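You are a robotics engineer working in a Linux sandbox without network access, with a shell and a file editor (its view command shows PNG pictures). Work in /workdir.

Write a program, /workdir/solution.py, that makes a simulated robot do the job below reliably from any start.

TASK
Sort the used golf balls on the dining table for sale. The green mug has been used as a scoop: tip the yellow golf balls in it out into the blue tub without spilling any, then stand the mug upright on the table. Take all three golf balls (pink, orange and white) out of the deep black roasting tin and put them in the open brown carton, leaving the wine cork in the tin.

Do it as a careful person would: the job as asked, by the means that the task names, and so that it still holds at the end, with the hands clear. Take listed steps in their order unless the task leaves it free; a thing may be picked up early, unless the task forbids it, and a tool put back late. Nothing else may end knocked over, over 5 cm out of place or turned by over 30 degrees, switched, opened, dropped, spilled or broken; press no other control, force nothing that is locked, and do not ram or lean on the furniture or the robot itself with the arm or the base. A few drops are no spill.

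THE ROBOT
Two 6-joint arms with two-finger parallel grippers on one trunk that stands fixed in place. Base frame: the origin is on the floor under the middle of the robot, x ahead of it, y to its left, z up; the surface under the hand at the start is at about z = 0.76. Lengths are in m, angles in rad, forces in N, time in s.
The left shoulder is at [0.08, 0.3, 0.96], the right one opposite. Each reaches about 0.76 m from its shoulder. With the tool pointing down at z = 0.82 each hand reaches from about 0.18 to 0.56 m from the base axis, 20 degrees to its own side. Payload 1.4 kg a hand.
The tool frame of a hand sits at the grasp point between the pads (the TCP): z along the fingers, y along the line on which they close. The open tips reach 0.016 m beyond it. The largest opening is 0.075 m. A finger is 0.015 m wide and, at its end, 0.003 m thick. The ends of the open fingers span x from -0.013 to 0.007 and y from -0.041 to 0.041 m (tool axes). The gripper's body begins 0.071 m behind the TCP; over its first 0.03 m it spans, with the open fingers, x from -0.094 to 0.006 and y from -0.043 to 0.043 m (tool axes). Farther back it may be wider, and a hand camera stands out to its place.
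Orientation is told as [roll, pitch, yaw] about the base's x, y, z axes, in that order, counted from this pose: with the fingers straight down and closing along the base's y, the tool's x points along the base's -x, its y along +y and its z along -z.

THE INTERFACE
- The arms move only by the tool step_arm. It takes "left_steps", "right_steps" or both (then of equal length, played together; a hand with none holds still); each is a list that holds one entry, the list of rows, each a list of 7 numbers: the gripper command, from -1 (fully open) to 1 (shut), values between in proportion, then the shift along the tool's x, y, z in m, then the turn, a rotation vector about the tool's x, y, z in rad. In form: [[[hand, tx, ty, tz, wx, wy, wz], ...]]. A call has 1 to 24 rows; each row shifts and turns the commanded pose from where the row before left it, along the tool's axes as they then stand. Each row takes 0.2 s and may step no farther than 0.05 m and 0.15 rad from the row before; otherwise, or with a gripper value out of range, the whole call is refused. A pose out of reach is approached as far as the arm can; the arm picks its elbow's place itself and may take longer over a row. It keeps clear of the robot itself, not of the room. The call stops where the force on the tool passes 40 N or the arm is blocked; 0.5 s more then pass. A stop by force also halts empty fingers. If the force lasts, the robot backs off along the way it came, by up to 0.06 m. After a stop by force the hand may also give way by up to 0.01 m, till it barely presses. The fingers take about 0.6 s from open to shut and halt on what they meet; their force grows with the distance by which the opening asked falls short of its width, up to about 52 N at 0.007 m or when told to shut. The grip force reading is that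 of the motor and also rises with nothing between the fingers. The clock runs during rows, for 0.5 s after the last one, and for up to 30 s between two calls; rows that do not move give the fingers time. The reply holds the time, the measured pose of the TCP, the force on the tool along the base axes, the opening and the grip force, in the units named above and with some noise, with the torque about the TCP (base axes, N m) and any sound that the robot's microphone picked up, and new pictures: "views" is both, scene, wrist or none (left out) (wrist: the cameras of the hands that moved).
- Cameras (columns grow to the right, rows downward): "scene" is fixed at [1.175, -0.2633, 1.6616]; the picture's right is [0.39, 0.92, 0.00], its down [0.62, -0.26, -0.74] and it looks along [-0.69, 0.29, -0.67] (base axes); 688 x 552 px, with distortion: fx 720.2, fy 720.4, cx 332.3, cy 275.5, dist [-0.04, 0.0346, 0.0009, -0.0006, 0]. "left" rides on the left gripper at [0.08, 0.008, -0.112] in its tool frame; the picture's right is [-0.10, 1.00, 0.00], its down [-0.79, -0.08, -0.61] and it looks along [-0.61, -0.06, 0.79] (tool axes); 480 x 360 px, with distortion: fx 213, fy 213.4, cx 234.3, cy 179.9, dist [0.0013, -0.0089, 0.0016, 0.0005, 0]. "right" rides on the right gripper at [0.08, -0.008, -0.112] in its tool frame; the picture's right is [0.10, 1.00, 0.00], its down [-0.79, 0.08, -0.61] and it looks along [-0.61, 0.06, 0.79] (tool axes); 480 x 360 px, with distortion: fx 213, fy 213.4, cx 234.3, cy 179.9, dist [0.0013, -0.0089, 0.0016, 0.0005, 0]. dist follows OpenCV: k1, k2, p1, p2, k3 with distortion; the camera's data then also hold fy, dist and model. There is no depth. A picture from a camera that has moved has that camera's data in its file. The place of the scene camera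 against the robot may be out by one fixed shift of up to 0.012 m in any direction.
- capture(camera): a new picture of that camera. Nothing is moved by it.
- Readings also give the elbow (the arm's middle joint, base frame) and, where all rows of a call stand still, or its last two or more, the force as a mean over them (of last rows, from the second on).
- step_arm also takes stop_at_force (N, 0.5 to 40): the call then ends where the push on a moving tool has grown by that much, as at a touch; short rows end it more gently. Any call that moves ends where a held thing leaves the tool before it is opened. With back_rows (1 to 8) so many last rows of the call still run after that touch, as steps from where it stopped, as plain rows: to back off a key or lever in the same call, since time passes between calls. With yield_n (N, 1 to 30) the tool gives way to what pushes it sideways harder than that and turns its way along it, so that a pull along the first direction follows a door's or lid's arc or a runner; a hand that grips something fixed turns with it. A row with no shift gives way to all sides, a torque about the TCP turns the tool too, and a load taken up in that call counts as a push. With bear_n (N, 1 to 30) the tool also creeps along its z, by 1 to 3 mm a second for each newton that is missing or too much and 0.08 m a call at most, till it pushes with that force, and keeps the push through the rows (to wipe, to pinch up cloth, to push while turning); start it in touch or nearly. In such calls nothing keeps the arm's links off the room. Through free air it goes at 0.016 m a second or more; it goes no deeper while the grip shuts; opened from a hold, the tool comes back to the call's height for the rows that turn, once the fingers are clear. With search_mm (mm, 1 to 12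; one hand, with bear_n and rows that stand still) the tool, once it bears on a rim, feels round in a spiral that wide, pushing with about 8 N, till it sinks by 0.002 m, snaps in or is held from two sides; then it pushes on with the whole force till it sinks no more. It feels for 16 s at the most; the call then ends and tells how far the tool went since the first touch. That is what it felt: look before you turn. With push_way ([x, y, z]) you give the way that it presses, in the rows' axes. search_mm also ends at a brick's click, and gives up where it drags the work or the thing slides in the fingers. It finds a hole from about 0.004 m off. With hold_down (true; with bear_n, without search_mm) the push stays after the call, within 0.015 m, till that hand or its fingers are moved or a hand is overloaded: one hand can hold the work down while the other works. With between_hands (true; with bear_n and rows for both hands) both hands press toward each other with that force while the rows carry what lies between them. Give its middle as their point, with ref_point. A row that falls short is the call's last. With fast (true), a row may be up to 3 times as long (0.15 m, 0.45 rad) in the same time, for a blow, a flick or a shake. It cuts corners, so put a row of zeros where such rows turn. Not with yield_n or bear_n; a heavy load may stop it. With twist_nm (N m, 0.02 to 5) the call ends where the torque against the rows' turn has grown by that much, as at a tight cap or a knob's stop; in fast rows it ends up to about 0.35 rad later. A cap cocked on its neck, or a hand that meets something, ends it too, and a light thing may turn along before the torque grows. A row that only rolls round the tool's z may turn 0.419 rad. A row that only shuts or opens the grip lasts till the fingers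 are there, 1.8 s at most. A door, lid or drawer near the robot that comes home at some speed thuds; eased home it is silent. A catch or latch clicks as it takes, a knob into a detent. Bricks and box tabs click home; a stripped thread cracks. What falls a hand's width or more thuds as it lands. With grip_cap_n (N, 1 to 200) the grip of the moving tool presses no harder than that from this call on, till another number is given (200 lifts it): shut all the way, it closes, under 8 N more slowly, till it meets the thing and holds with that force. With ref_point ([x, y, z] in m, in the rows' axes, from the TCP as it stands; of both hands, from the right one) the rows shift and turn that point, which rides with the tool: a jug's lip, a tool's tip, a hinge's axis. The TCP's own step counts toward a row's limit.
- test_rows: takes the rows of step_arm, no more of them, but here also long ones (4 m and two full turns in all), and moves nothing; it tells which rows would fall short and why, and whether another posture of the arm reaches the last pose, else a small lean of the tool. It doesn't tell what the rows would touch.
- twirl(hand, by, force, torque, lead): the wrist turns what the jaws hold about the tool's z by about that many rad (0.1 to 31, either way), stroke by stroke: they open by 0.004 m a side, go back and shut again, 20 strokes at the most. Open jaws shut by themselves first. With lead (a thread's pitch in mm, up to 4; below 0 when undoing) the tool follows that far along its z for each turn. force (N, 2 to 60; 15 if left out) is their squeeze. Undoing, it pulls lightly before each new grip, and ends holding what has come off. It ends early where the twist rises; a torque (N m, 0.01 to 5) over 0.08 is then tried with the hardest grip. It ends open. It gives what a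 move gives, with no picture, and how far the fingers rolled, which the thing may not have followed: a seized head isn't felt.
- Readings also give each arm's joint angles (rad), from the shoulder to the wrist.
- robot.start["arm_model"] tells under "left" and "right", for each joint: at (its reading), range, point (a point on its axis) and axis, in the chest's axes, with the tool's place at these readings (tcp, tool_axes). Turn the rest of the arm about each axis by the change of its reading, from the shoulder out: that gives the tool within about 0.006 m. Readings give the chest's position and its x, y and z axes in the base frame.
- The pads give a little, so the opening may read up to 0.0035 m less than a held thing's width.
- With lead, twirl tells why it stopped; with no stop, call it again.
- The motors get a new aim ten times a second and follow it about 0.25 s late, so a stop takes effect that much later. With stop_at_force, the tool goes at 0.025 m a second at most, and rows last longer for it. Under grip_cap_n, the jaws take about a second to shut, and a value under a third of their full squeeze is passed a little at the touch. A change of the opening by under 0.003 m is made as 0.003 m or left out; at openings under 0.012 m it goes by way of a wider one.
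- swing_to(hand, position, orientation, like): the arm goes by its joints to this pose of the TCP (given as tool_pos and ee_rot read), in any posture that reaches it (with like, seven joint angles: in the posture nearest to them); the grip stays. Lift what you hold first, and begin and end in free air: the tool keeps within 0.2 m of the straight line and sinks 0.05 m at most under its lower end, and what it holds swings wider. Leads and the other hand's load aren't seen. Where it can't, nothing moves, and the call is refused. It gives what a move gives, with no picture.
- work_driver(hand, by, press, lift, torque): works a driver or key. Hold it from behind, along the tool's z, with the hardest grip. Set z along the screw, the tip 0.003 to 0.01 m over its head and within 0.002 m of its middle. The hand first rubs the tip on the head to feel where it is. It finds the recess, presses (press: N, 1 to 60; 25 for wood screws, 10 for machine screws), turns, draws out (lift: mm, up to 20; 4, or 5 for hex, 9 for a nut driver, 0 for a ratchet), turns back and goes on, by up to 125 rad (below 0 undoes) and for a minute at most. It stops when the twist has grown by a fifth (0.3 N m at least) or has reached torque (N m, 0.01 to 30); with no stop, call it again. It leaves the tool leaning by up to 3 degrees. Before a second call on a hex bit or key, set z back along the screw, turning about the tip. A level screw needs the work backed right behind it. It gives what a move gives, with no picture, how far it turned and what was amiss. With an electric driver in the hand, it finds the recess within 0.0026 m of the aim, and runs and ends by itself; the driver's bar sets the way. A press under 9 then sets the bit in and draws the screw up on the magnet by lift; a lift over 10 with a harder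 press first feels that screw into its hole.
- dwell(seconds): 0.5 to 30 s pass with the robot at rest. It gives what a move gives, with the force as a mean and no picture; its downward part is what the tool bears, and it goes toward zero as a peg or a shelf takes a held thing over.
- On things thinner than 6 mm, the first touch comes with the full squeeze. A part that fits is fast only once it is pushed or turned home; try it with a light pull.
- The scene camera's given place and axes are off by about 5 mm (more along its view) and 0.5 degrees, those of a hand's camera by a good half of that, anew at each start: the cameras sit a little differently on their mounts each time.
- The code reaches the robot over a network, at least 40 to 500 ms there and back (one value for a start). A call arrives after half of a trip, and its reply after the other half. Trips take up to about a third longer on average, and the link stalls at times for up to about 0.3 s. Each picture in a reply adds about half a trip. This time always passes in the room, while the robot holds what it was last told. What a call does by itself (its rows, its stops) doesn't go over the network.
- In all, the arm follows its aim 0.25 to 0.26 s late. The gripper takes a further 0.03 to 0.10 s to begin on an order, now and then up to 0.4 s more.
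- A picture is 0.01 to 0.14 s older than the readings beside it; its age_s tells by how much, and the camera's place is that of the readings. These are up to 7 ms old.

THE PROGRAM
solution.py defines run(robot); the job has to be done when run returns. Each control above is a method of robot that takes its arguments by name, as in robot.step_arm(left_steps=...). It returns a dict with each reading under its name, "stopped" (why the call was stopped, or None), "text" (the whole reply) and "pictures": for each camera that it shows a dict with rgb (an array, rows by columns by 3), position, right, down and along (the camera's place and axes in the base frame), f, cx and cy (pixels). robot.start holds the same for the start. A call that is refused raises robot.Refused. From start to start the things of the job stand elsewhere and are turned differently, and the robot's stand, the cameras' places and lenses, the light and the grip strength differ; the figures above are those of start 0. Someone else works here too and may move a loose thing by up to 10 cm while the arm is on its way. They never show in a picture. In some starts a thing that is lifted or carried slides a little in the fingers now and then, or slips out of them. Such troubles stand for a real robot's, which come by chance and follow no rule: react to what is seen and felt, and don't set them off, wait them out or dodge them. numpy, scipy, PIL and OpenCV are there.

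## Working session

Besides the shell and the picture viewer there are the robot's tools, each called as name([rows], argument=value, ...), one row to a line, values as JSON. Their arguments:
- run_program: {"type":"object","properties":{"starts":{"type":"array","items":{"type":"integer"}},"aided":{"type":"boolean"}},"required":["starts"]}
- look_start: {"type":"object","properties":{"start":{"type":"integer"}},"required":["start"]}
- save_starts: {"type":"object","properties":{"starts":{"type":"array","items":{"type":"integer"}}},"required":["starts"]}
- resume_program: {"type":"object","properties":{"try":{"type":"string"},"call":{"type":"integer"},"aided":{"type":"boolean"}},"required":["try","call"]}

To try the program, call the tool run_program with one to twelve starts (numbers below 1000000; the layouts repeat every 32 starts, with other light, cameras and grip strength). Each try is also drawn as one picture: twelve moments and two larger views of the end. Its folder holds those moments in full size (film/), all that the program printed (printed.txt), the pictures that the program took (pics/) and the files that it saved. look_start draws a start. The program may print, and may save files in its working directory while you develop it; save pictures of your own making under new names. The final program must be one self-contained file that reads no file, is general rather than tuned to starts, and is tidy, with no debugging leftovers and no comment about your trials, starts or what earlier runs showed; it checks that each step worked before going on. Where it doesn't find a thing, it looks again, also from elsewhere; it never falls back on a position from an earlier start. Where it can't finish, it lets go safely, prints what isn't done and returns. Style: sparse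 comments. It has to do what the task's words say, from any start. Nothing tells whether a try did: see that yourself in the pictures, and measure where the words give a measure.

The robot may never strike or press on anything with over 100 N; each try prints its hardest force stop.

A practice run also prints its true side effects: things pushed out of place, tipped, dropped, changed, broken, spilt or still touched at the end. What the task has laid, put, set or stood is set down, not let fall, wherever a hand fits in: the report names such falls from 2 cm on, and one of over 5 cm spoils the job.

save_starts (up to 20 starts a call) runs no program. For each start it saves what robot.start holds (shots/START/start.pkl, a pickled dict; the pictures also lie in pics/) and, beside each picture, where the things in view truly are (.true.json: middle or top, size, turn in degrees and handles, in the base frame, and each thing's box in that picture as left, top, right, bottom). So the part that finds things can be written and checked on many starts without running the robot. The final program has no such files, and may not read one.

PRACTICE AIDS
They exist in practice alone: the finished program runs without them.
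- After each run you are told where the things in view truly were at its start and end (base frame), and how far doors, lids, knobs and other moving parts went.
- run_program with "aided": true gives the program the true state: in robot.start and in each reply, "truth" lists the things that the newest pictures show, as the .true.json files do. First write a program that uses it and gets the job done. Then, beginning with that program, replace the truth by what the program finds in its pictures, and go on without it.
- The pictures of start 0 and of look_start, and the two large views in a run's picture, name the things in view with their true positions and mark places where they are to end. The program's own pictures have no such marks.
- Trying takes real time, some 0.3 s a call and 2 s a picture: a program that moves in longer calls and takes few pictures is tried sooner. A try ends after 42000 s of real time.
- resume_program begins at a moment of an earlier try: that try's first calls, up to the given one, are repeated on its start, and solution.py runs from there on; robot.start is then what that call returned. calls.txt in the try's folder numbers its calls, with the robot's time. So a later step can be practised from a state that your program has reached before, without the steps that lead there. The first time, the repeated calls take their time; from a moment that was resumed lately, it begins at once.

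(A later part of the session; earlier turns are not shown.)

run_program(starts=[2049,2054,2057,2061,2064,2068,2072,2073,2076,2078])

```text
start 2049: the program ran to its end; ended at 210 s after 113 calls; force stops 0; side effects: none; picture: runs/032_start2049/film.png
truly, at the start (base frame, m): mug middle [0.541, -0.341, 0.807], turned 174.0 degrees; clean-ball tub middle [0.58, -0.174, 0.782], turned -96.0 degrees; golf ball middle [0.554, -0.355, 0.822], turned 15.0 degrees; dining table top [0.538, -0.089, 0.76], turned -96.0 degrees; muddy golf ball middle [0.489, 0.117, 0.785], turned -96.0 degrees; sale carton middle [0.449, -0.13, 0.782], turned -90.0 degrees; muddy golf ball middle [0.628, 0.103, 0.785], turned -96.0 degrees; muddy golf ball middle [0.558, 0.11, 0.785], turned -96.0 degrees; roasting tin middle [0.555, 0.11, 0.797], turned -96.0 degrees; monoxide detector test button middle [0.736, 0.178, 0.797], slid to -0.0 (shut 0.0, open 0.003); vacuum sealer start button middle [0.662, -0.694, 0.882], slid to -0.0 (shut 0.0, open 0.003); muddy golf ball middle [0.765, 0.346, 0.784], turned -10.0 degrees; wine cork middle [0.661, 0.034, 0.786], turned -96.0 degrees; monoxide detector middle [0.771, 0.204, 0.777], turned -96.0 degrees; vacuum sealer stop button middle [0.656, -0.754, 0.882], slid to -0.0 (shut 0.0, open 0.003); monoxide detector battery flap middle [0.798, 0.202, 0.798], turned to -0.0 degrees (shut 0.0, open 120.0)
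truly, at the end (base frame, m): mug middle [0.539, -0.343, 0.807], turned 178.0 degrees; clean-ball tub middle [0.581, -0.169, 0.782], turned -96.0 degrees; muddy golf ball middle [0.592, -0.211, 0.785], turned -81.0 degrees; golf ball middle [0.542, -0.206, 0.785], turned -135.0 degrees; dining table top [0.538, -0.089, 0.76], turned -96.0 degrees; muddy golf ball middle [0.473, -0.172, 0.785], turned -113.0 degrees; sale carton middle [0.449, -0.13, 0.782], turned -90.0 degrees; muddy golf ball middle [0.437, -0.147, 0.785], turned -81.0 degrees; muddy golf ball middle [0.469, -0.103, 0.785], turned -75.0 degrees; roasting tin middle [0.555, 0.11, 0.797], turned -96.0 degrees
truly, parts that move: monoxide detector test button slides from 0 (shut) to 3 (open) mm: -0 at the start, -0 to -0 on the way, -0 at the end; vacuum sealer start button slides from 0 (shut) to 3 (open) mm: -0 at the start, -0 to -0 on the way, -0 at the end; vacuum sealer stop button slides from 0 (shut) to 3 (open) mm: -0 at the start, -0 to -0 on the way, -0 at the end; monoxide detector battery flap turns from 0 (shut) to 120 (open) degrees: -0 at the start, -0 to -0 on the way, -0 at the end; label printer balls button slides from 0 (shut) to 3 (open) mm: -0 at the start, -0 to -0 on the way, -0 at the end; label printer wine button slides from 0 (shut) to 3 (open) mm: -0 at the start, -0 to -0 on the way, -0 at the end; label printer power switch turns from -9 (shut) to 9 (open) degrees: -9 at the start, -9 to -9 on the way, -9 at the end; label printer freezer button slides from 0 (shut) to 3 (open) mm: -0 at the start, -0 to -0 on the way, -0 at the end
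Done.
calls 114 real 505 {'swing_to': 4, 'step_arm': 405, 'capture': 63}

start 2054: the program ran to its end; ended at 218 s after 113 calls; force stops 0; side effects: none; picture: runs/032_start2054/film.png
truly, at the start (base frame, m): mug middle [0.504, -0.33, 0.807], turned 174.0 degrees; clean-ball tub middle [0.555, -0.135, 0.782], turned 89.0 degrees; muddy golf ball middle [0.526, -0.32, 0.788], turned -83.0 degrees; golf ball middle [0.518, -0.345, 0.822], turned 15.0 degrees; dining table top [0.502, -0.079, 0.76], turned -96.0 degrees; muddy golf ball middle [0.453, 0.127, 0.785], turned -96.0 degrees; sale carton middle [0.42, -0.151, 0.782], turned -96.0 degrees; muddy golf ball middle [0.592, 0.113, 0.785], turned -96.0 degrees; muddy golf ball middle [0.522, 0.12, 0.785], turned -96.0 degrees; roasting tin middle [0.519, 0.121, 0.797], turned -96.0 degrees; monoxide detector test button middle [0.7, 0.189, 0.797], slid to -0.0 (shut 0.0, open 0.003); vacuum sealer start button middle [0.624, -0.684, 0.882], slid to -0.0 (shut 0.0, open 0.003); muddy golf ball middle [0.73, 0.357, 0.784], turned -10.0 degrees; monoxide detector middle [0.735, 0.215, 0.777], turned -96.0 degrees; wine cork middle [0.625, 0.045, 0.786], turned -96.0 degrees; vacuum sealer stop button middle [0.618, -0.744, 0.882], slid to -0.0 (shut 0.0, open 0.003)
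truly, at the end (base frame, m): mug middle [0.501, -0.334, 0.807], turned 177.0 degrees; clean-ball tub middle [0.555, -0.13, 0.782], turned 89.0 degrees; muddy golf ball middle [0.566, -0.17, 0.785], turned -73.0 degrees; golf ball middle [0.517, -0.169, 0.785], turned -169.0 degrees; dining table top [0.502, -0.079, 0.76], turned -96.0 degrees; muddy golf ball middle [0.44, -0.197, 0.785], turned -122.0 degrees; sale carton middle [0.42, -0.151, 0.782], turned -96.0 degrees; muddy golf ball middle [0.402, -0.16, 0.785], turned -85.0 degrees; muddy golf ball middle [0.445, -0.122, 0.785], turned -95.0 degrees; roasting tin middle [0.519, 0.121, 0.797], turned -96.0 degrees; vacuum sealer start button middle [0.624, -0.684, 0.882], slid to -0.0 (shut 0.0, open 0.003)
truly, parts that move: monoxide detector test button slides from 0 (shut) to 3 (open) mm: -0 at the start, -0 to -0 on the way, -0 at the end; vacuum sealer start button slides from 0 (shut) to 3 (open) mm: -0 at the start, -0 to -0 on the way, -0 at the end; vacuum sealer stop button slides from 0 (shut) to 3 (open) mm: -0 at the start, -0 to -0 on the way, -0 at the end; label printer balls button slides from 0 (shut) to 3 (open) mm: -0 at the start, -0 to -0 on the way, -0 at the end; label printer wine button slides from 0 (shut) to 3 (open) mm: -0 at the start, -0 to -0 on the way, -0 at the end; label printer freezer button slides from 0 (shut) to 3 (open) mm: -0 at the start, -0 to -0 on the way, -0 at the end; label printer power switch turns from -9 (shut) to 9 (open) degrees: -9 at the start, -9 to -9 on the way, -9 at the end; label printer roll cover turns from 0 (shut) to 100 (open) degrees: -0 at the start, -0 to -0 on the way, -0 at the end
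Done.
calls 114 real 511 {'swing_to': 3, 'step_arm': 403, 'capture': 67}

start 2057: the program ran to its end; ended at 206 s after 117 calls; force stops 0; side effects: none; picture: runs/032_start2057/film.png
truly, at the start (base frame, m): mug middle [0.537, -0.266, 0.807], turned 174.0 degrees; clean-ball tub middle [0.6, -0.017, 0.782], turned -4.0 degrees; golf ball middle [0.55, -0.281, 0.822], turned 15.0 degrees; dining table top [0.536, -0.015, 0.76], turned -96.0 degrees; muddy golf ball middle [0.487, 0.191, 0.785], turned -96.0 degrees; sale carton middle [0.445, -0.075, 0.782], turned -96.0 degrees; muddy golf ball middle [0.626, 0.177, 0.785], turned -96.0 degrees; muddy golf ball middle [0.556, 0.184, 0.785], turned -96.0 degrees; roasting tin middle [0.553, 0.184, 0.797], turned -96.0 degrees; wine cork middle [0.659, 0.108, 0.786], turned -96.0 degrees; food pouch middle [0.722, -0.346, 0.767]; monoxide detector test button middle [0.734, 0.252, 0.797], slid to -0.0 (shut 0.0, open 0.003); monoxide detector middle [0.77, 0.277, 0.777], turned -96.0 degrees; muddy golf ball middle [0.765, 0.42, 0.784], turned -11.0 degrees; battery tester middle [0.747, 0.133, 0.777], turned -96.0 degrees; monoxide detector battery flap middle [0.796, 0.275, 0.798], turned to -0.0 degrees (shut 0.0, open 120.0)
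truly, at the end (base frame, m): mug middle [0.534, -0.27, 0.807], turned 176.0 degrees; clean-ball tub middle [0.599, -0.015, 0.782], turned -4.0 degrees; muddy golf ball middle [0.64, -0.003, 0.785], turned 2.0 degrees; golf ball middle [0.561, 0.029, 0.785], turned 9.0 degrees; dining table top [0.536, -0.015, 0.76], turned -96.0 degrees; muddy golf ball middle [0.463, -0.105, 0.785], turned -98.0 degrees; sale carton middle [0.445, -0.075, 0.782], turned -96.0 degrees; muddy golf ball middle [0.429, -0.063, 0.785], turned -83.0 degrees; muddy golf ball middle [0.471, -0.048, 0.785], turned -82.0 degrees; roasting tin middle [0.553, 0.184, 0.797], turned -96.0 degrees
truly, parts that move: monoxide detector test button slides from 0 (shut) to 3 (open) mm: -0 at the start, -0 to -0 on the way, -0 at the end; monoxide detector battery flap turns from 0 (shut) to 120 (open) degrees: -0 at the start, -0 to -0 on the way, -0 at the end; label printer balls button slides from 0 (shut) to 3 (open) mm: -0 at the start, -0 to -0 on the way, -0 at the end; vacuum sealer start button slides from 0 (shut) to 3 (open) mm: -0 at the start, -0 to -0 on the way, -0 at the end; label printer wine button slides from 0 (shut) to 3 (open) mm: -0 at the start, -0 to -0 on the way, -0 at the end; label printer power switch turns from -9 (shut) to 9 (open) degrees: -9 at the start, -9 to -9 on the way, -9 at the end; label printer freezer button slides from 0 (shut) to 3 (open) mm: -0 at the start, -0 to -0 on the way, -0 at the end; battery tester contact slider slides from 0 (shut) to 10 (open) mm: 0 at the start, 0 to 0 on the way, 0 at the end
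Done.
calls 118 real 488 {'swing_to': 3, 'step_arm': 394, 'capture': 58}

start 2061: the program ran to its end; ended at 183 s after 114 calls; force stops 0; side effects: none; picture: runs/032_start2061/film.png
truly, at the start (base frame, m): mug middle [0.498, -0.311, 0.807], turned 175.0 degrees; clean-ball tub middle [0.537, -0.144, 0.782], turned -95.0 degrees; golf ball middle [0.512, -0.326, 0.822], turned 15.0 degrees; dining table top [0.495, -0.06, 0.76], turned -95.0 degrees; muddy golf ball middle [0.444, 0.146, 0.785], turned -95.0 degrees; sale carton middle [0.405, -0.098, 0.782], turned 87.0 degrees; muddy golf ball middle [0.583, 0.133, 0.785], turned -95.0 degrees; muddy golf ball middle [0.514, 0.139, 0.785], turned -95.0 degrees; roasting tin middle [0.511, 0.14, 0.797], turned -95.0 degrees; monoxide detector test button middle [0.691, 0.209, 0.797], slid to -0.0 (shut 0.0, open 0.003); wine cork middle [0.617, 0.064, 0.786], turned -95.0 degrees; monoxide detector middle [0.726, 0.235, 0.777], turned -95.0 degrees; monoxide detector battery flap middle [0.753, 0.232, 0.798], turned to -0.0 degrees (shut 0.0, open 120.0); battery tester middle [0.705, 0.09, 0.777], turned -95.0 degrees; to-wash tray middle [0.769, 0.346, 0.768], turned -95.0 degrees; battery tester contact slider middle [0.719, 0.054, 0.801], slid to 0.0 (shut 0.0, open 0.01)
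truly, at the end (base frame, m): mug middle [0.498, -0.314, 0.807], turned 178.0 degrees; clean-ball tub middle [0.537, -0.141, 0.782], turned -95.0 degrees; muddy golf ball middle [0.548, -0.149, 0.785], turned -75.0 degrees; golf ball middle [0.498, -0.145, 0.785], turned -77.0 degrees; dining table top [0.495, -0.06, 0.76], turned -95.0 degrees; muddy golf ball middle [0.422, -0.127, 0.785], turned -95.0 degrees; sale carton middle [0.405, -0.098, 0.782], turned 87.0 degrees; muddy golf ball middle [0.389, -0.091, 0.785], turned -84.0 degrees; muddy golf ball middle [0.427, -0.071, 0.785], turned -93.0 degrees; roasting tin middle [0.511, 0.14, 0.797], turned -95.0 degrees; food pouch middle [0.685, -0.389, 0.767]
truly, parts that move: monoxide detector test button slides from 0 (shut) to 3 (open) mm: -0 at the start, -0 to -0 on the way, -0 at the end; monoxide detector battery flap turns from 0 (shut) to 120 (open) degrees: -0 at the start, -0 to -0 on the way, -0 at the end; battery tester contact slider slides from 0 (shut) to 10 (open) mm: 0 at the start, 0 to 0 on the way, 0 at the end; label printer freezer button slides from 0 (shut) to 3 (open) mm: -0 at the start, -0 to -0 on the way, -0 at the end; label printer balls button slides from 0 (shut) to 3 (open) mm: -0 at the start, -0 to -0 on the way, -0 at the end; label printer wine button slides from 0 (shut) to 3 (open) mm: -0 at the start, -0 to -0 on the way, -0 at the end; label printer power switch turns from -9 (shut) to 9 (open) degrees: -9 at the start, -9 to -9 on the way, -9 at the end
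Done.
calls 115 real 441 {'swing_to': 4, 'step_arm': 364, 'capture': 45}

start 2064: the program ran to its end; ended at 196 s after 118 calls; force stops 0; side effects: none; picture: runs/032_start2064/film.png
truly, at the start (base frame, m): mug middle [0.542, -0.208, 0.807], turned -178.0 degrees; clean-ball tub middle [0.567, 0.023, 0.782], turned -89.0 degrees; muddy golf ball middle [0.563, -0.195, 0.788], turned -75.0 degrees; golf ball middle [0.557, -0.22, 0.822], turned 22.0 degrees; dining table top [0.508, 0.041, 0.76], turned -88.0 degrees; muddy golf ball middle [0.433, 0.239, 0.785], turned -88.0 degrees; sale carton middle [0.436, -0.041, 0.782], turned -88.0 degrees; muddy golf ball middle [0.573, 0.243, 0.785], turned -88.0 degrees; muddy golf ball middle [0.503, 0.241, 0.785], turned -88.0 degrees; roasting tin middle [0.5, 0.241, 0.797], turned -88.0 degrees; wine cork middle [0.615, 0.179, 0.786], turned -88.0 degrees; monoxide detector test button middle [0.671, 0.332, 0.797], slid to -0.0 (shut 0.0, open 0.003); monoxide detector middle [0.702, 0.362, 0.777], turned -88.0 degrees; battery tester middle [0.699, 0.215, 0.777], turned -88.0 degrees; monoxide detector battery flap middle [0.729, 0.362, 0.798], turned to -0.0 degrees (shut 0.0, open 120.0); battery tester contact slider middle [0.718, 0.181, 0.801], slid to 0.0 (shut 0.0, open 0.01)
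truly, at the end (base frame, m): mug middle [0.539, -0.211, 0.807], turned -175.0 degrees; clean-ball tub middle [0.565, 0.025, 0.782], turned -89.0 degrees; muddy golf ball middle [0.574, 0.051, 0.785], turned 87.0 degrees; golf ball middle [0.525, 0.048, 0.785], turned 157.0 degrees; dining table top [0.508, 0.041, 0.76], turned -88.0 degrees; muddy golf ball middle [0.462, -0.085, 0.785], turned -99.0 degrees; sale carton middle [0.436, -0.041, 0.782], turned -88.0 degrees; muddy golf ball middle [0.427, -0.06, 0.785], turned -98.0 degrees; muddy golf ball middle [0.455, -0.013, 0.785], turned -90.0 degrees; roasting tin middle [0.5, 0.241, 0.797], turned -88.0 degrees; monoxide detector test button middle [0.671, 0.332, 0.797], slid to -0.0 (shut 0.0, open 0.003); wine cork middle [0.615, 0.179, 0.786], turned -88.0 degrees; muddy golf ball middle [0.679, 0.502, 0.784], turned -3.0 degrees; monoxide detector middle [0.702, 0.362, 0.777], turned -88.0 degrees
truly, parts that move: monoxide detector test button slides from 0 (shut) to 3 (open) mm: -0 at the start, -0 to -0 on the way, -0 at the end; monoxide detector battery flap turns from 0 (shut) to 120 (open) degrees: -0 at the start, -0 to -0 on the way, -0 at the end; battery tester contact slider slides from 0 (shut) to 10 (open) mm: 0 at the start, 0 to 0 on the way, 0 at the end; vacuum sealer start button slides from 0 (shut) to 3 (open) mm: -0 at the start, -0 to -0 on the way, -0 at the end; vacuum sealer stop button slides from 0 (shut) to 3 (open) mm: -0 at the start, -0 to -0 on the way, -0 at the end; label printer balls button slides from 0 (shut) to 3 (open) mm: -0 at the start, -0 to -0 on the way, -0 at the end; label printer wine button slides from 0 (shut) to 3 (open) mm: -0 at the start, -0 to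 -0 on the way, -0 at the end; label printer power switch turns from -9 (shut) to 9 (open) degrees: -9 at the start, -9 to -9 on the way, -9 at the end
Done.
calls 119 real 462 {'swing_to': 5, 'step_arm': 380, 'capture': 52}

start 2068: the program ran to its end; ended at 217 s after 114 calls; force stops 0; side effects: none; picture: runs/032_start2068/film.png
truly, at the start (base frame, m): mug middle [0.54, -0.229, 0.807], turned 180.0 degrees; clean-ball tub middle [0.564, -0.06, 0.782], turned -90.0 degrees; muddy golf ball middle [0.561, -0.217, 0.788], turned -77.0 degrees; golf ball middle [0.555, -0.243, 0.822], turned 20.0 degrees; dining table top [0.514, 0.021, 0.76], turned -90.0 degrees; muddy golf ball middle [0.445, 0.221, 0.785], turned -90.0 degrees; sale carton middle [0.432, -0.054, 0.782], turned -89.0 degrees; muddy golf ball middle [0.585, 0.22, 0.785], turned -90.0 degrees; muddy golf ball middle [0.515, 0.221, 0.785], turned -90.0 degrees; roasting tin middle [0.512, 0.221, 0.797], turned -90.0 degrees; wine cork middle [0.625, 0.155, 0.786], turned -90.0 degrees; monoxide detector test button middle [0.686, 0.306, 0.797], slid to -0.0 (shut 0.0, open 0.003); monoxide detector middle [0.718, 0.335, 0.777], turned -90.0 degrees; battery tester middle [0.71, 0.189, 0.777], turned -90.0 degrees; food pouch middle [0.733, -0.29, 0.767]; monoxide detector battery flap middle [0.745, 0.335, 0.798], turned to -0.0 degrees (shut 0.0, open 120.0)
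truly, at the end (base frame, m): mug middle [0.539, -0.23, 0.807], turned -178.0 degrees; clean-ball tub middle [0.564, -0.055, 0.782], turned -90.0 degrees; muddy golf ball middle [0.594, -0.095, 0.785], turned -142.0 degrees; golf ball middle [0.532, -0.093, 0.785], turned 149.0 degrees; dining table top [0.514, 0.021, 0.76], turned -90.0 degrees; muddy golf ball middle [0.453, -0.099, 0.785], turned -81.0 degrees; sale carton middle [0.432, -0.054, 0.782], turned -89.0 degrees; muddy golf ball middle [0.414, -0.055, 0.785], turned -80.0 degrees; muddy golf ball middle [0.453, -0.026, 0.785], turned -91.0 degrees; roasting tin middle [0.512, 0.221, 0.797], turned -90.0 degrees; monoxide detector test button middle [0.686, 0.306, 0.797], slid to -0.0 (shut 0.0, open 0.003); wine cork middle [0.625, 0.155, 0.786], turned -90.0 degrees; muddy golf ball middle [0.7, 0.476, 0.784], turned -5.0 degrees
truly, parts that move: monoxide detector test button slides from 0 (shut) to 3 (open) mm: -0 at the start, -0 to -0 on the way, -0 at the end; monoxide detector battery flap turns from 0 (shut) to 120 (open) degrees: -0 at the start, -0 to -0 on the way, -0 at the end; vacuum sealer start button slides from 0 (shut) to 3 (open) mm: -0 at the start, -0 to -0 on the way, -0 at the end; label printer balls button slides from 0 (shut) to 3 (open) mm: -0 at the start, -0 to -0 on the way, -0 at the end; label printer wine button slides from 0 (shut) to 3 (open) mm: -0 at the start, -0 to -0 on the way, -0 at the end; label printer freezer button slides from 0 (shut) to 3 (open) mm: -0 at the start, -0 to -0 on the way, -0 at the end; label printer power switch turns from -9 (shut) to 9 (open) degrees: -9 at the start, -9 to -9 on the way, -9 at the end; battery tester contact slider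 slides from 0 (shut) to 10 (open) mm: 0 at the start, 0 to 0 on the way, 0 at the end
Done.
calls 115 real 513 {'swing_to': 3, 'step_arm': 409, 'capture': 70}

start 2072: the program ran to its end; ended at 212 s after 124 calls; force stops 0; side effects: none; picture: runs/032_start2072/film.png
truly, at the start (base frame, m): mug middle [0.564, -0.22, 0.807], turned 178.0 degrees; clean-ball tub middle [0.603, 0.006, 0.782], turned 178.0 degrees; golf ball middle [0.578, -0.234, 0.822], turned 19.0 degrees; dining table top [0.544, 0.031, 0.76], turned -92.0 degrees; muddy golf ball middle [0.48, 0.233, 0.785], turned -92.0 degrees; sale carton middle [0.467, -0.047, 0.782], turned -92.0 degrees; muddy golf ball middle [0.62, 0.228, 0.785], turned -92.0 degrees; muddy golf ball middle [0.55, 0.231, 0.785], turned -92.0 degrees; roasting tin middle [0.547, 0.231, 0.797], turned -92.0 degrees; wine cork middle [0.658, 0.162, 0.786], turned -92.0 degrees; monoxide detector test button middle [0.723, 0.311, 0.797], slid to -0.0 (shut 0.0, open 0.003); monoxide detector middle [0.756, 0.339, 0.777], turned -92.0 degrees; food pouch middle [0.755, -0.286, 0.767]; battery tester middle [0.744, 0.194, 0.777], turned -92.0 degrees; monoxide detector battery flap middle [0.783, 0.338, 0.798], turned to -0.0 degrees (shut 0.0, open 120.0); muddy golf ball middle [0.741, 0.481, 0.784], turned -6.0 degrees
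truly, at the end (base frame, m): mug middle [0.562, -0.224, 0.807], turned -179.0 degrees; clean-ball tub middle [0.598, 0.008, 0.782], turned 179.0 degrees; muddy golf ball middle [0.637, -0.033, 0.785], turned 174.0 degrees; golf ball middle [0.638, 0.036, 0.785], turned 54.0 degrees; dining table top [0.544, 0.031, 0.76], turned -92.0 degrees; muddy golf ball middle [0.49, -0.093, 0.785], turned -106.0 degrees; sale carton middle [0.467, -0.047, 0.782], turned -92.0 degrees; muddy golf ball middle [0.449, -0.033, 0.785], turned -82.0 degrees; muddy golf ball middle [0.49, -0.02, 0.785], turned -78.0 degrees; roasting tin middle [0.547, 0.231, 0.797], turned -92.0 degrees; vacuum sealer start button middle [0.708, -0.565, 0.882], slid to -0.0 (shut 0.0, open 0.003)
truly, parts that move: monoxide detector test button slides from 0 (shut) to 3 (open) mm: -0 at the start, -0 to -0 on the way, -0 at the end; monoxide detector battery flap turns from 0 (shut) to 120 (open) degrees: -0 at the start, -0 to -0 on the way, -0 at the end; vacuum sealer start button slides from 0 (shut) to 3 (open) mm: -0 at the start, -0 to -0 on the way, -0 at the end; vacuum sealer stop button slides from 0 (shut) to 3 (open) mm: -0 at the start, -0 to -0 on the way, -0 at the end; label printer balls button slides from 0 (shut) to 3 (open) mm: -0 at the start, -0 to -0 on the way, -0 at the end; label printer wine button slides from 0 (shut) to 3 (open) mm: -0 at the start, -0 to -0 on the way, -0 at the end; label printer power switch turns from -9 (shut) to 9 (open) degrees: -9 at the start, -9 to -9 on the way, -9 at the end; label printer freezer button slides from 0 (shut) to 3 (open) mm: -0 at the start, -0 to -0 on the way, -0 at the end
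Done.
calls 125 real 510 {'swing_to': 3, 'step_arm': 419, 'capture': 55}

start 2073: the program ran to its end; ended at 182 s after 113 calls; force stops 0; side effects: none; picture: runs/032_start2073/film.png
truly, at the start (base frame, m): mug middle [0.544, -0.245, 0.807], turned -180.0 degrees; clean-ball tub middle [0.574, -0.069, 0.782], turned -92.0 degrees; muddy golf ball middle [0.565, -0.232, 0.788], turned -77.0 degrees; golf ball middle [0.559, -0.258, 0.822], turned 21.0 degrees; dining table top [0.516, 0.005, 0.76], turned -90.0 degrees; muddy golf ball middle [0.445, 0.205, 0.785], turned -90.0 degrees; sale carton middle [0.441, -0.075, 0.782], turned -90.0 degrees; muddy golf ball middle [0.585, 0.205, 0.785], turned -90.0 degrees; muddy golf ball middle [0.515, 0.205, 0.785], turned -90.0 degrees; roasting tin middle [0.512, 0.205, 0.797], turned -90.0 degrees; wine cork middle [0.625, 0.141, 0.786], turned -90.0 degrees; monoxide detector test button middle [0.685, 0.292, 0.797], slid to -0.0 (shut 0.0, open 0.003); monoxide detector middle [0.717, 0.321, 0.777], turned -90.0 degrees; food pouch middle [0.737, -0.304, 0.767]; muddy golf ball middle [0.697, 0.462, 0.784], turned -4.0 degrees; battery tester middle [0.71, 0.175, 0.777], turned -90.0 degrees
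truly, at the end (base frame, m): mug middle [0.541, -0.246, 0.807], turned -177.0 degrees; clean-ball tub middle [0.574, -0.067, 0.782], turned -92.0 degrees; muddy golf ball middle [0.567, -0.06, 0.785], turned -56.0 degrees; golf ball middle [0.536, -0.026, 0.785], turned -90.0 degrees; dining table top [0.516, 0.005, 0.76], turned -90.0 degrees; muddy golf ball middle [0.464, -0.03, 0.785], turned -86.0 degrees; sale carton middle [0.441, -0.075, 0.782], turned -90.0 degrees; muddy golf ball middle [0.424, -0.054, 0.785], turned -80.0 degrees; muddy golf ball middle [0.459, -0.098, 0.785], turned -112.0 degrees; roasting tin middle [0.512, 0.205, 0.797], turned -90.0 degrees; monoxide detector test button middle [0.685, 0.292, 0.797], slid to -0.0 (shut 0.0, open 0.003); muddy golf ball middle [0.697, 0.462, 0.784], turned -4.0 degrees
truly, parts that move: monoxide detector test button slides from 0 (shut) to 3 (open) mm: -0 at the start, -0 to -0 on the way, -0 at the end; vacuum sealer start button slides from 0 (shut) to 3 (open) mm: -0 at the start, -0 to -0 on the way, -0 at the end; label printer balls button slides from 0 (shut) to 3 (open) mm: -0 at the start, -0 to -0 on the way, -0 at the end; label printer wine button slides from 0 (shut) to 3 (open) mm: -0 at the start, -0 to -0 on the way, -0 at the end; label printer power switch turns from -9 (shut) to 9 (open) degrees: -9 at the start, -9 to -9 on the way, -9 at the end; label printer freezer button slides from 0 (shut) to 3 (open) mm: -0 at the start, -0 to -0 on the way, -0 at the end; battery tester contact slider slides from 0 (shut) to 10 (open) mm: 0 at the start, 0 to 0 on the way, 0 at the end; monoxide detector battery flap turns from 0 (shut) to 120 (open) degrees: -0 at the start, -0 to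 -0 on the way, -0 at the end
Done.
calls 114 real 442 {'swing_to': 3, 'step_arm': 365, 'capture': 47}

start 2076: the program ran to its end; ended at 214 s after 114 calls; force stops 0; side effects: none; picture: runs/032_start2076/film.png
truly, at the start (base frame, m): mug middle [0.564, -0.251, 0.807], turned 178.0 degrees; clean-ball tub middle [0.608, -0.02, 0.782], turned -93.0 degrees; muddy golf ball middle [0.585, -0.239, 0.788], turned -79.0 degrees; golf ball middle [0.578, -0.264, 0.822], turned 18.0 degrees; dining table top [0.546, 0.0, 0.76], turned -92.0 degrees; muddy golf ball middle [0.484, 0.203, 0.785], turned -92.0 degrees; sale carton middle [0.468, -0.077, 0.782], turned -92.0 degrees; muddy golf ball middle [0.624, 0.197, 0.785], turned -92.0 degrees; muddy golf ball middle [0.554, 0.2, 0.785], turned -92.0 degrees; roasting tin middle [0.551, 0.2, 0.797], turned -92.0 degrees; wine cork middle [0.661, 0.131, 0.786], turned -92.0 degrees; monoxide detector test button middle [0.727, 0.28, 0.797], slid to -0.0 (shut 0.0, open 0.003); monoxide detector middle [0.761, 0.307, 0.777], turned -92.0 degrees; food pouch middle [0.754, -0.318, 0.767]; battery tester middle [0.748, 0.162, 0.777], turned -92.0 degrees; muddy golf ball middle [0.747, 0.449, 0.784], turned -7.0 degrees
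truly, at the end (base frame, m): mug middle [0.56, -0.258, 0.807], turned -179.0 degrees; clean-ball tub middle [0.603, -0.018, 0.782], turned -92.0 degrees; muddy golf ball middle [0.616, -0.018, 0.785], turned -155.0 degrees; golf ball middle [0.565, 0.024, 0.785], turned 75.0 degrees; dining table top [0.546, 0.0, 0.76], turned -92.0 degrees; muddy golf ball middle [0.491, -0.111, 0.785], turned -113.0 degrees; sale carton middle [0.468, -0.077, 0.782], turned -92.0 degrees; muddy golf ball middle [0.456, -0.076, 0.785], turned -82.0 degrees; muddy golf ball middle [0.493, -0.049, 0.785], turned -76.0 degrees; roasting tin middle [0.551, 0.2, 0.797], turned -92.0 degrees
truly, parts that move: monoxide detector test button slides from 0 (shut) to 3 (open) mm: -0 at the start, -0 to -0 on the way, -0 at the end; vacuum sealer start button slides from 0 (shut) to 3 (open) mm: -0 at the start, -0 to -0 on the way, -0 at the end; label printer balls button slides from 0 (shut) to 3 (open) mm: -0 at the start, -0 to -0 on the way, -0 at the end; label printer wine button slides from 0 (shut) to 3 (open) mm: -0 at the start, -0 to -0 on the way, -0 at the end; label printer power switch turns from -9 (shut) to 9 (open) degrees: -9 at the start, -9 to -9 on the way, -9 at the end; label printer freezer button slides from 0 (shut) to 3 (open) mm: -0 at the start, -0 to -0 on the way, -0 at the end; battery tester contact slider slides from 0 (shut) to 10 (open) mm: 0 at the start, 0 to 0 on the way, 0 at the end; monoxide detector battery flap turns from 0 (shut) to 120 (open) degrees: -0 at the start, -0 to -0 on the way, -0 at the end
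Done.
calls 115 real 493 {'swing_to': 4, 'step_arm': 395, 'capture': 66}

start 2078: the program ran to its end; ended at 208 s after 117 calls; force stops 0; side effects: none; picture: runs/032_start2078/film.png
truly, at the start (base frame, m): mug middle [0.534, -0.225, 0.807], turned 177.0 degrees; clean-ball tub middle [0.567, -0.087, 0.782], turned 178.0 degrees; muddy golf ball middle [0.555, -0.214, 0.788], turned -79.0 degrees; golf ball middle [0.548, -0.239, 0.822], turned 18.0 degrees; dining table top [0.518, 0.025, 0.76], turned -93.0 degrees; muddy golf ball middle [0.457, 0.228, 0.785], turned -93.0 degrees; sale carton middle [0.439, -0.051, 0.782], turned -93.0 degrees; muddy golf ball middle [0.596, 0.222, 0.785], turned -93.0 degrees; muddy golf ball middle [0.527, 0.225, 0.785], turned -93.0 degrees; roasting tin middle [0.524, 0.225, 0.797], turned -93.0 degrees; wine cork middle [0.634, 0.156, 0.786], turned -93.0 degrees; monoxide detector test button middle [0.7, 0.304, 0.797], slid to -0.0 (shut 0.0, open 0.003); food pouch middle [0.724, -0.294, 0.767]; monoxide detector middle [0.734, 0.331, 0.777], turned -93.0 degrees; battery tester middle [0.72, 0.186, 0.777], turned -93.0 degrees; monoxide detector battery flap middle [0.761, 0.33, 0.798], turned to -0.0 degrees (shut 0.0, open 120.0)
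truly, at the end (base frame, m): mug middle [0.533, -0.228, 0.807], turned -179.0 degrees; clean-ball tub middle [0.567, -0.085, 0.782], turned 179.0 degrees; muddy golf ball middle [0.578, -0.091, 0.785], turned 36.0 degrees; golf ball middle [0.531, -0.075, 0.785], turned -151.0 degrees; dining table top [0.518, 0.025, 0.76], turned -93.0 degrees; muddy golf ball middle [0.454, -0.09, 0.785], turned -117.0 degrees; sale carton middle [0.439, -0.051, 0.782], turned -93.0 degrees; muddy golf ball middle [0.419, -0.041, 0.785], turned -84.0 degrees; muddy golf ball middle [0.462, -0.022, 0.785], turned -79.0 degrees; roasting tin middle [0.524, 0.225, 0.797], turned -93.0 degrees; vacuum sealer start button middle [0.674, -0.572, 0.882], slid to -0.0 (shut 0.0, open 0.003); monoxide detector test button middle [0.7, 0.304, 0.797], slid to -0.0 (shut 0.0, open 0.003); vacuum sealer stop button middle [0.671, -0.632, 0.882], slid to -0.0 (shut 0.0, open 0.003); wine cork middle [0.634, 0.156, 0.786], turned -93.0 degrees
truly, parts that move: monoxide detector test button slides from 0 (shut) to 3 (open) mm: -0 at the start, -0 to -0 on the way, -0 at the end; monoxide detector battery flap turns from 0 (shut) to 120 (open) degrees: -0 at the start, -0 to -0 on the way, -0 at the end; vacuum sealer start button slides from 0 (shut) to 3 (open) mm: -0 at the start, -0 to -0 on the way, -0 at the end; label printer balls button slides from 0 (shut) to 3 (open) mm: -0 at the start, -0 to -0 on the way, -0 at the end; vacuum sealer stop button slides from 0 (shut) to 3 (open) mm: -0 at the start, -0 to -0 on the way, -0 at the end; label printer wine button slides from 0 (shut) to 3 (open) mm: -0 at the start, -0 to -0 on the way, -0 at the end; label printer freezer button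 slides from 0 (shut) to 3 (open) mm: -0 at the start, -0 to -0 on the way, -0 at the end; label printer power switch turns from -9 (shut) to 9 (open) degrees: -9 at the start, -9 to -9 on the way, -9 at the end
Done.
calls 118 real 498 {'swing_to': 3, 'step_arm': 399, 'capture': 58}
```

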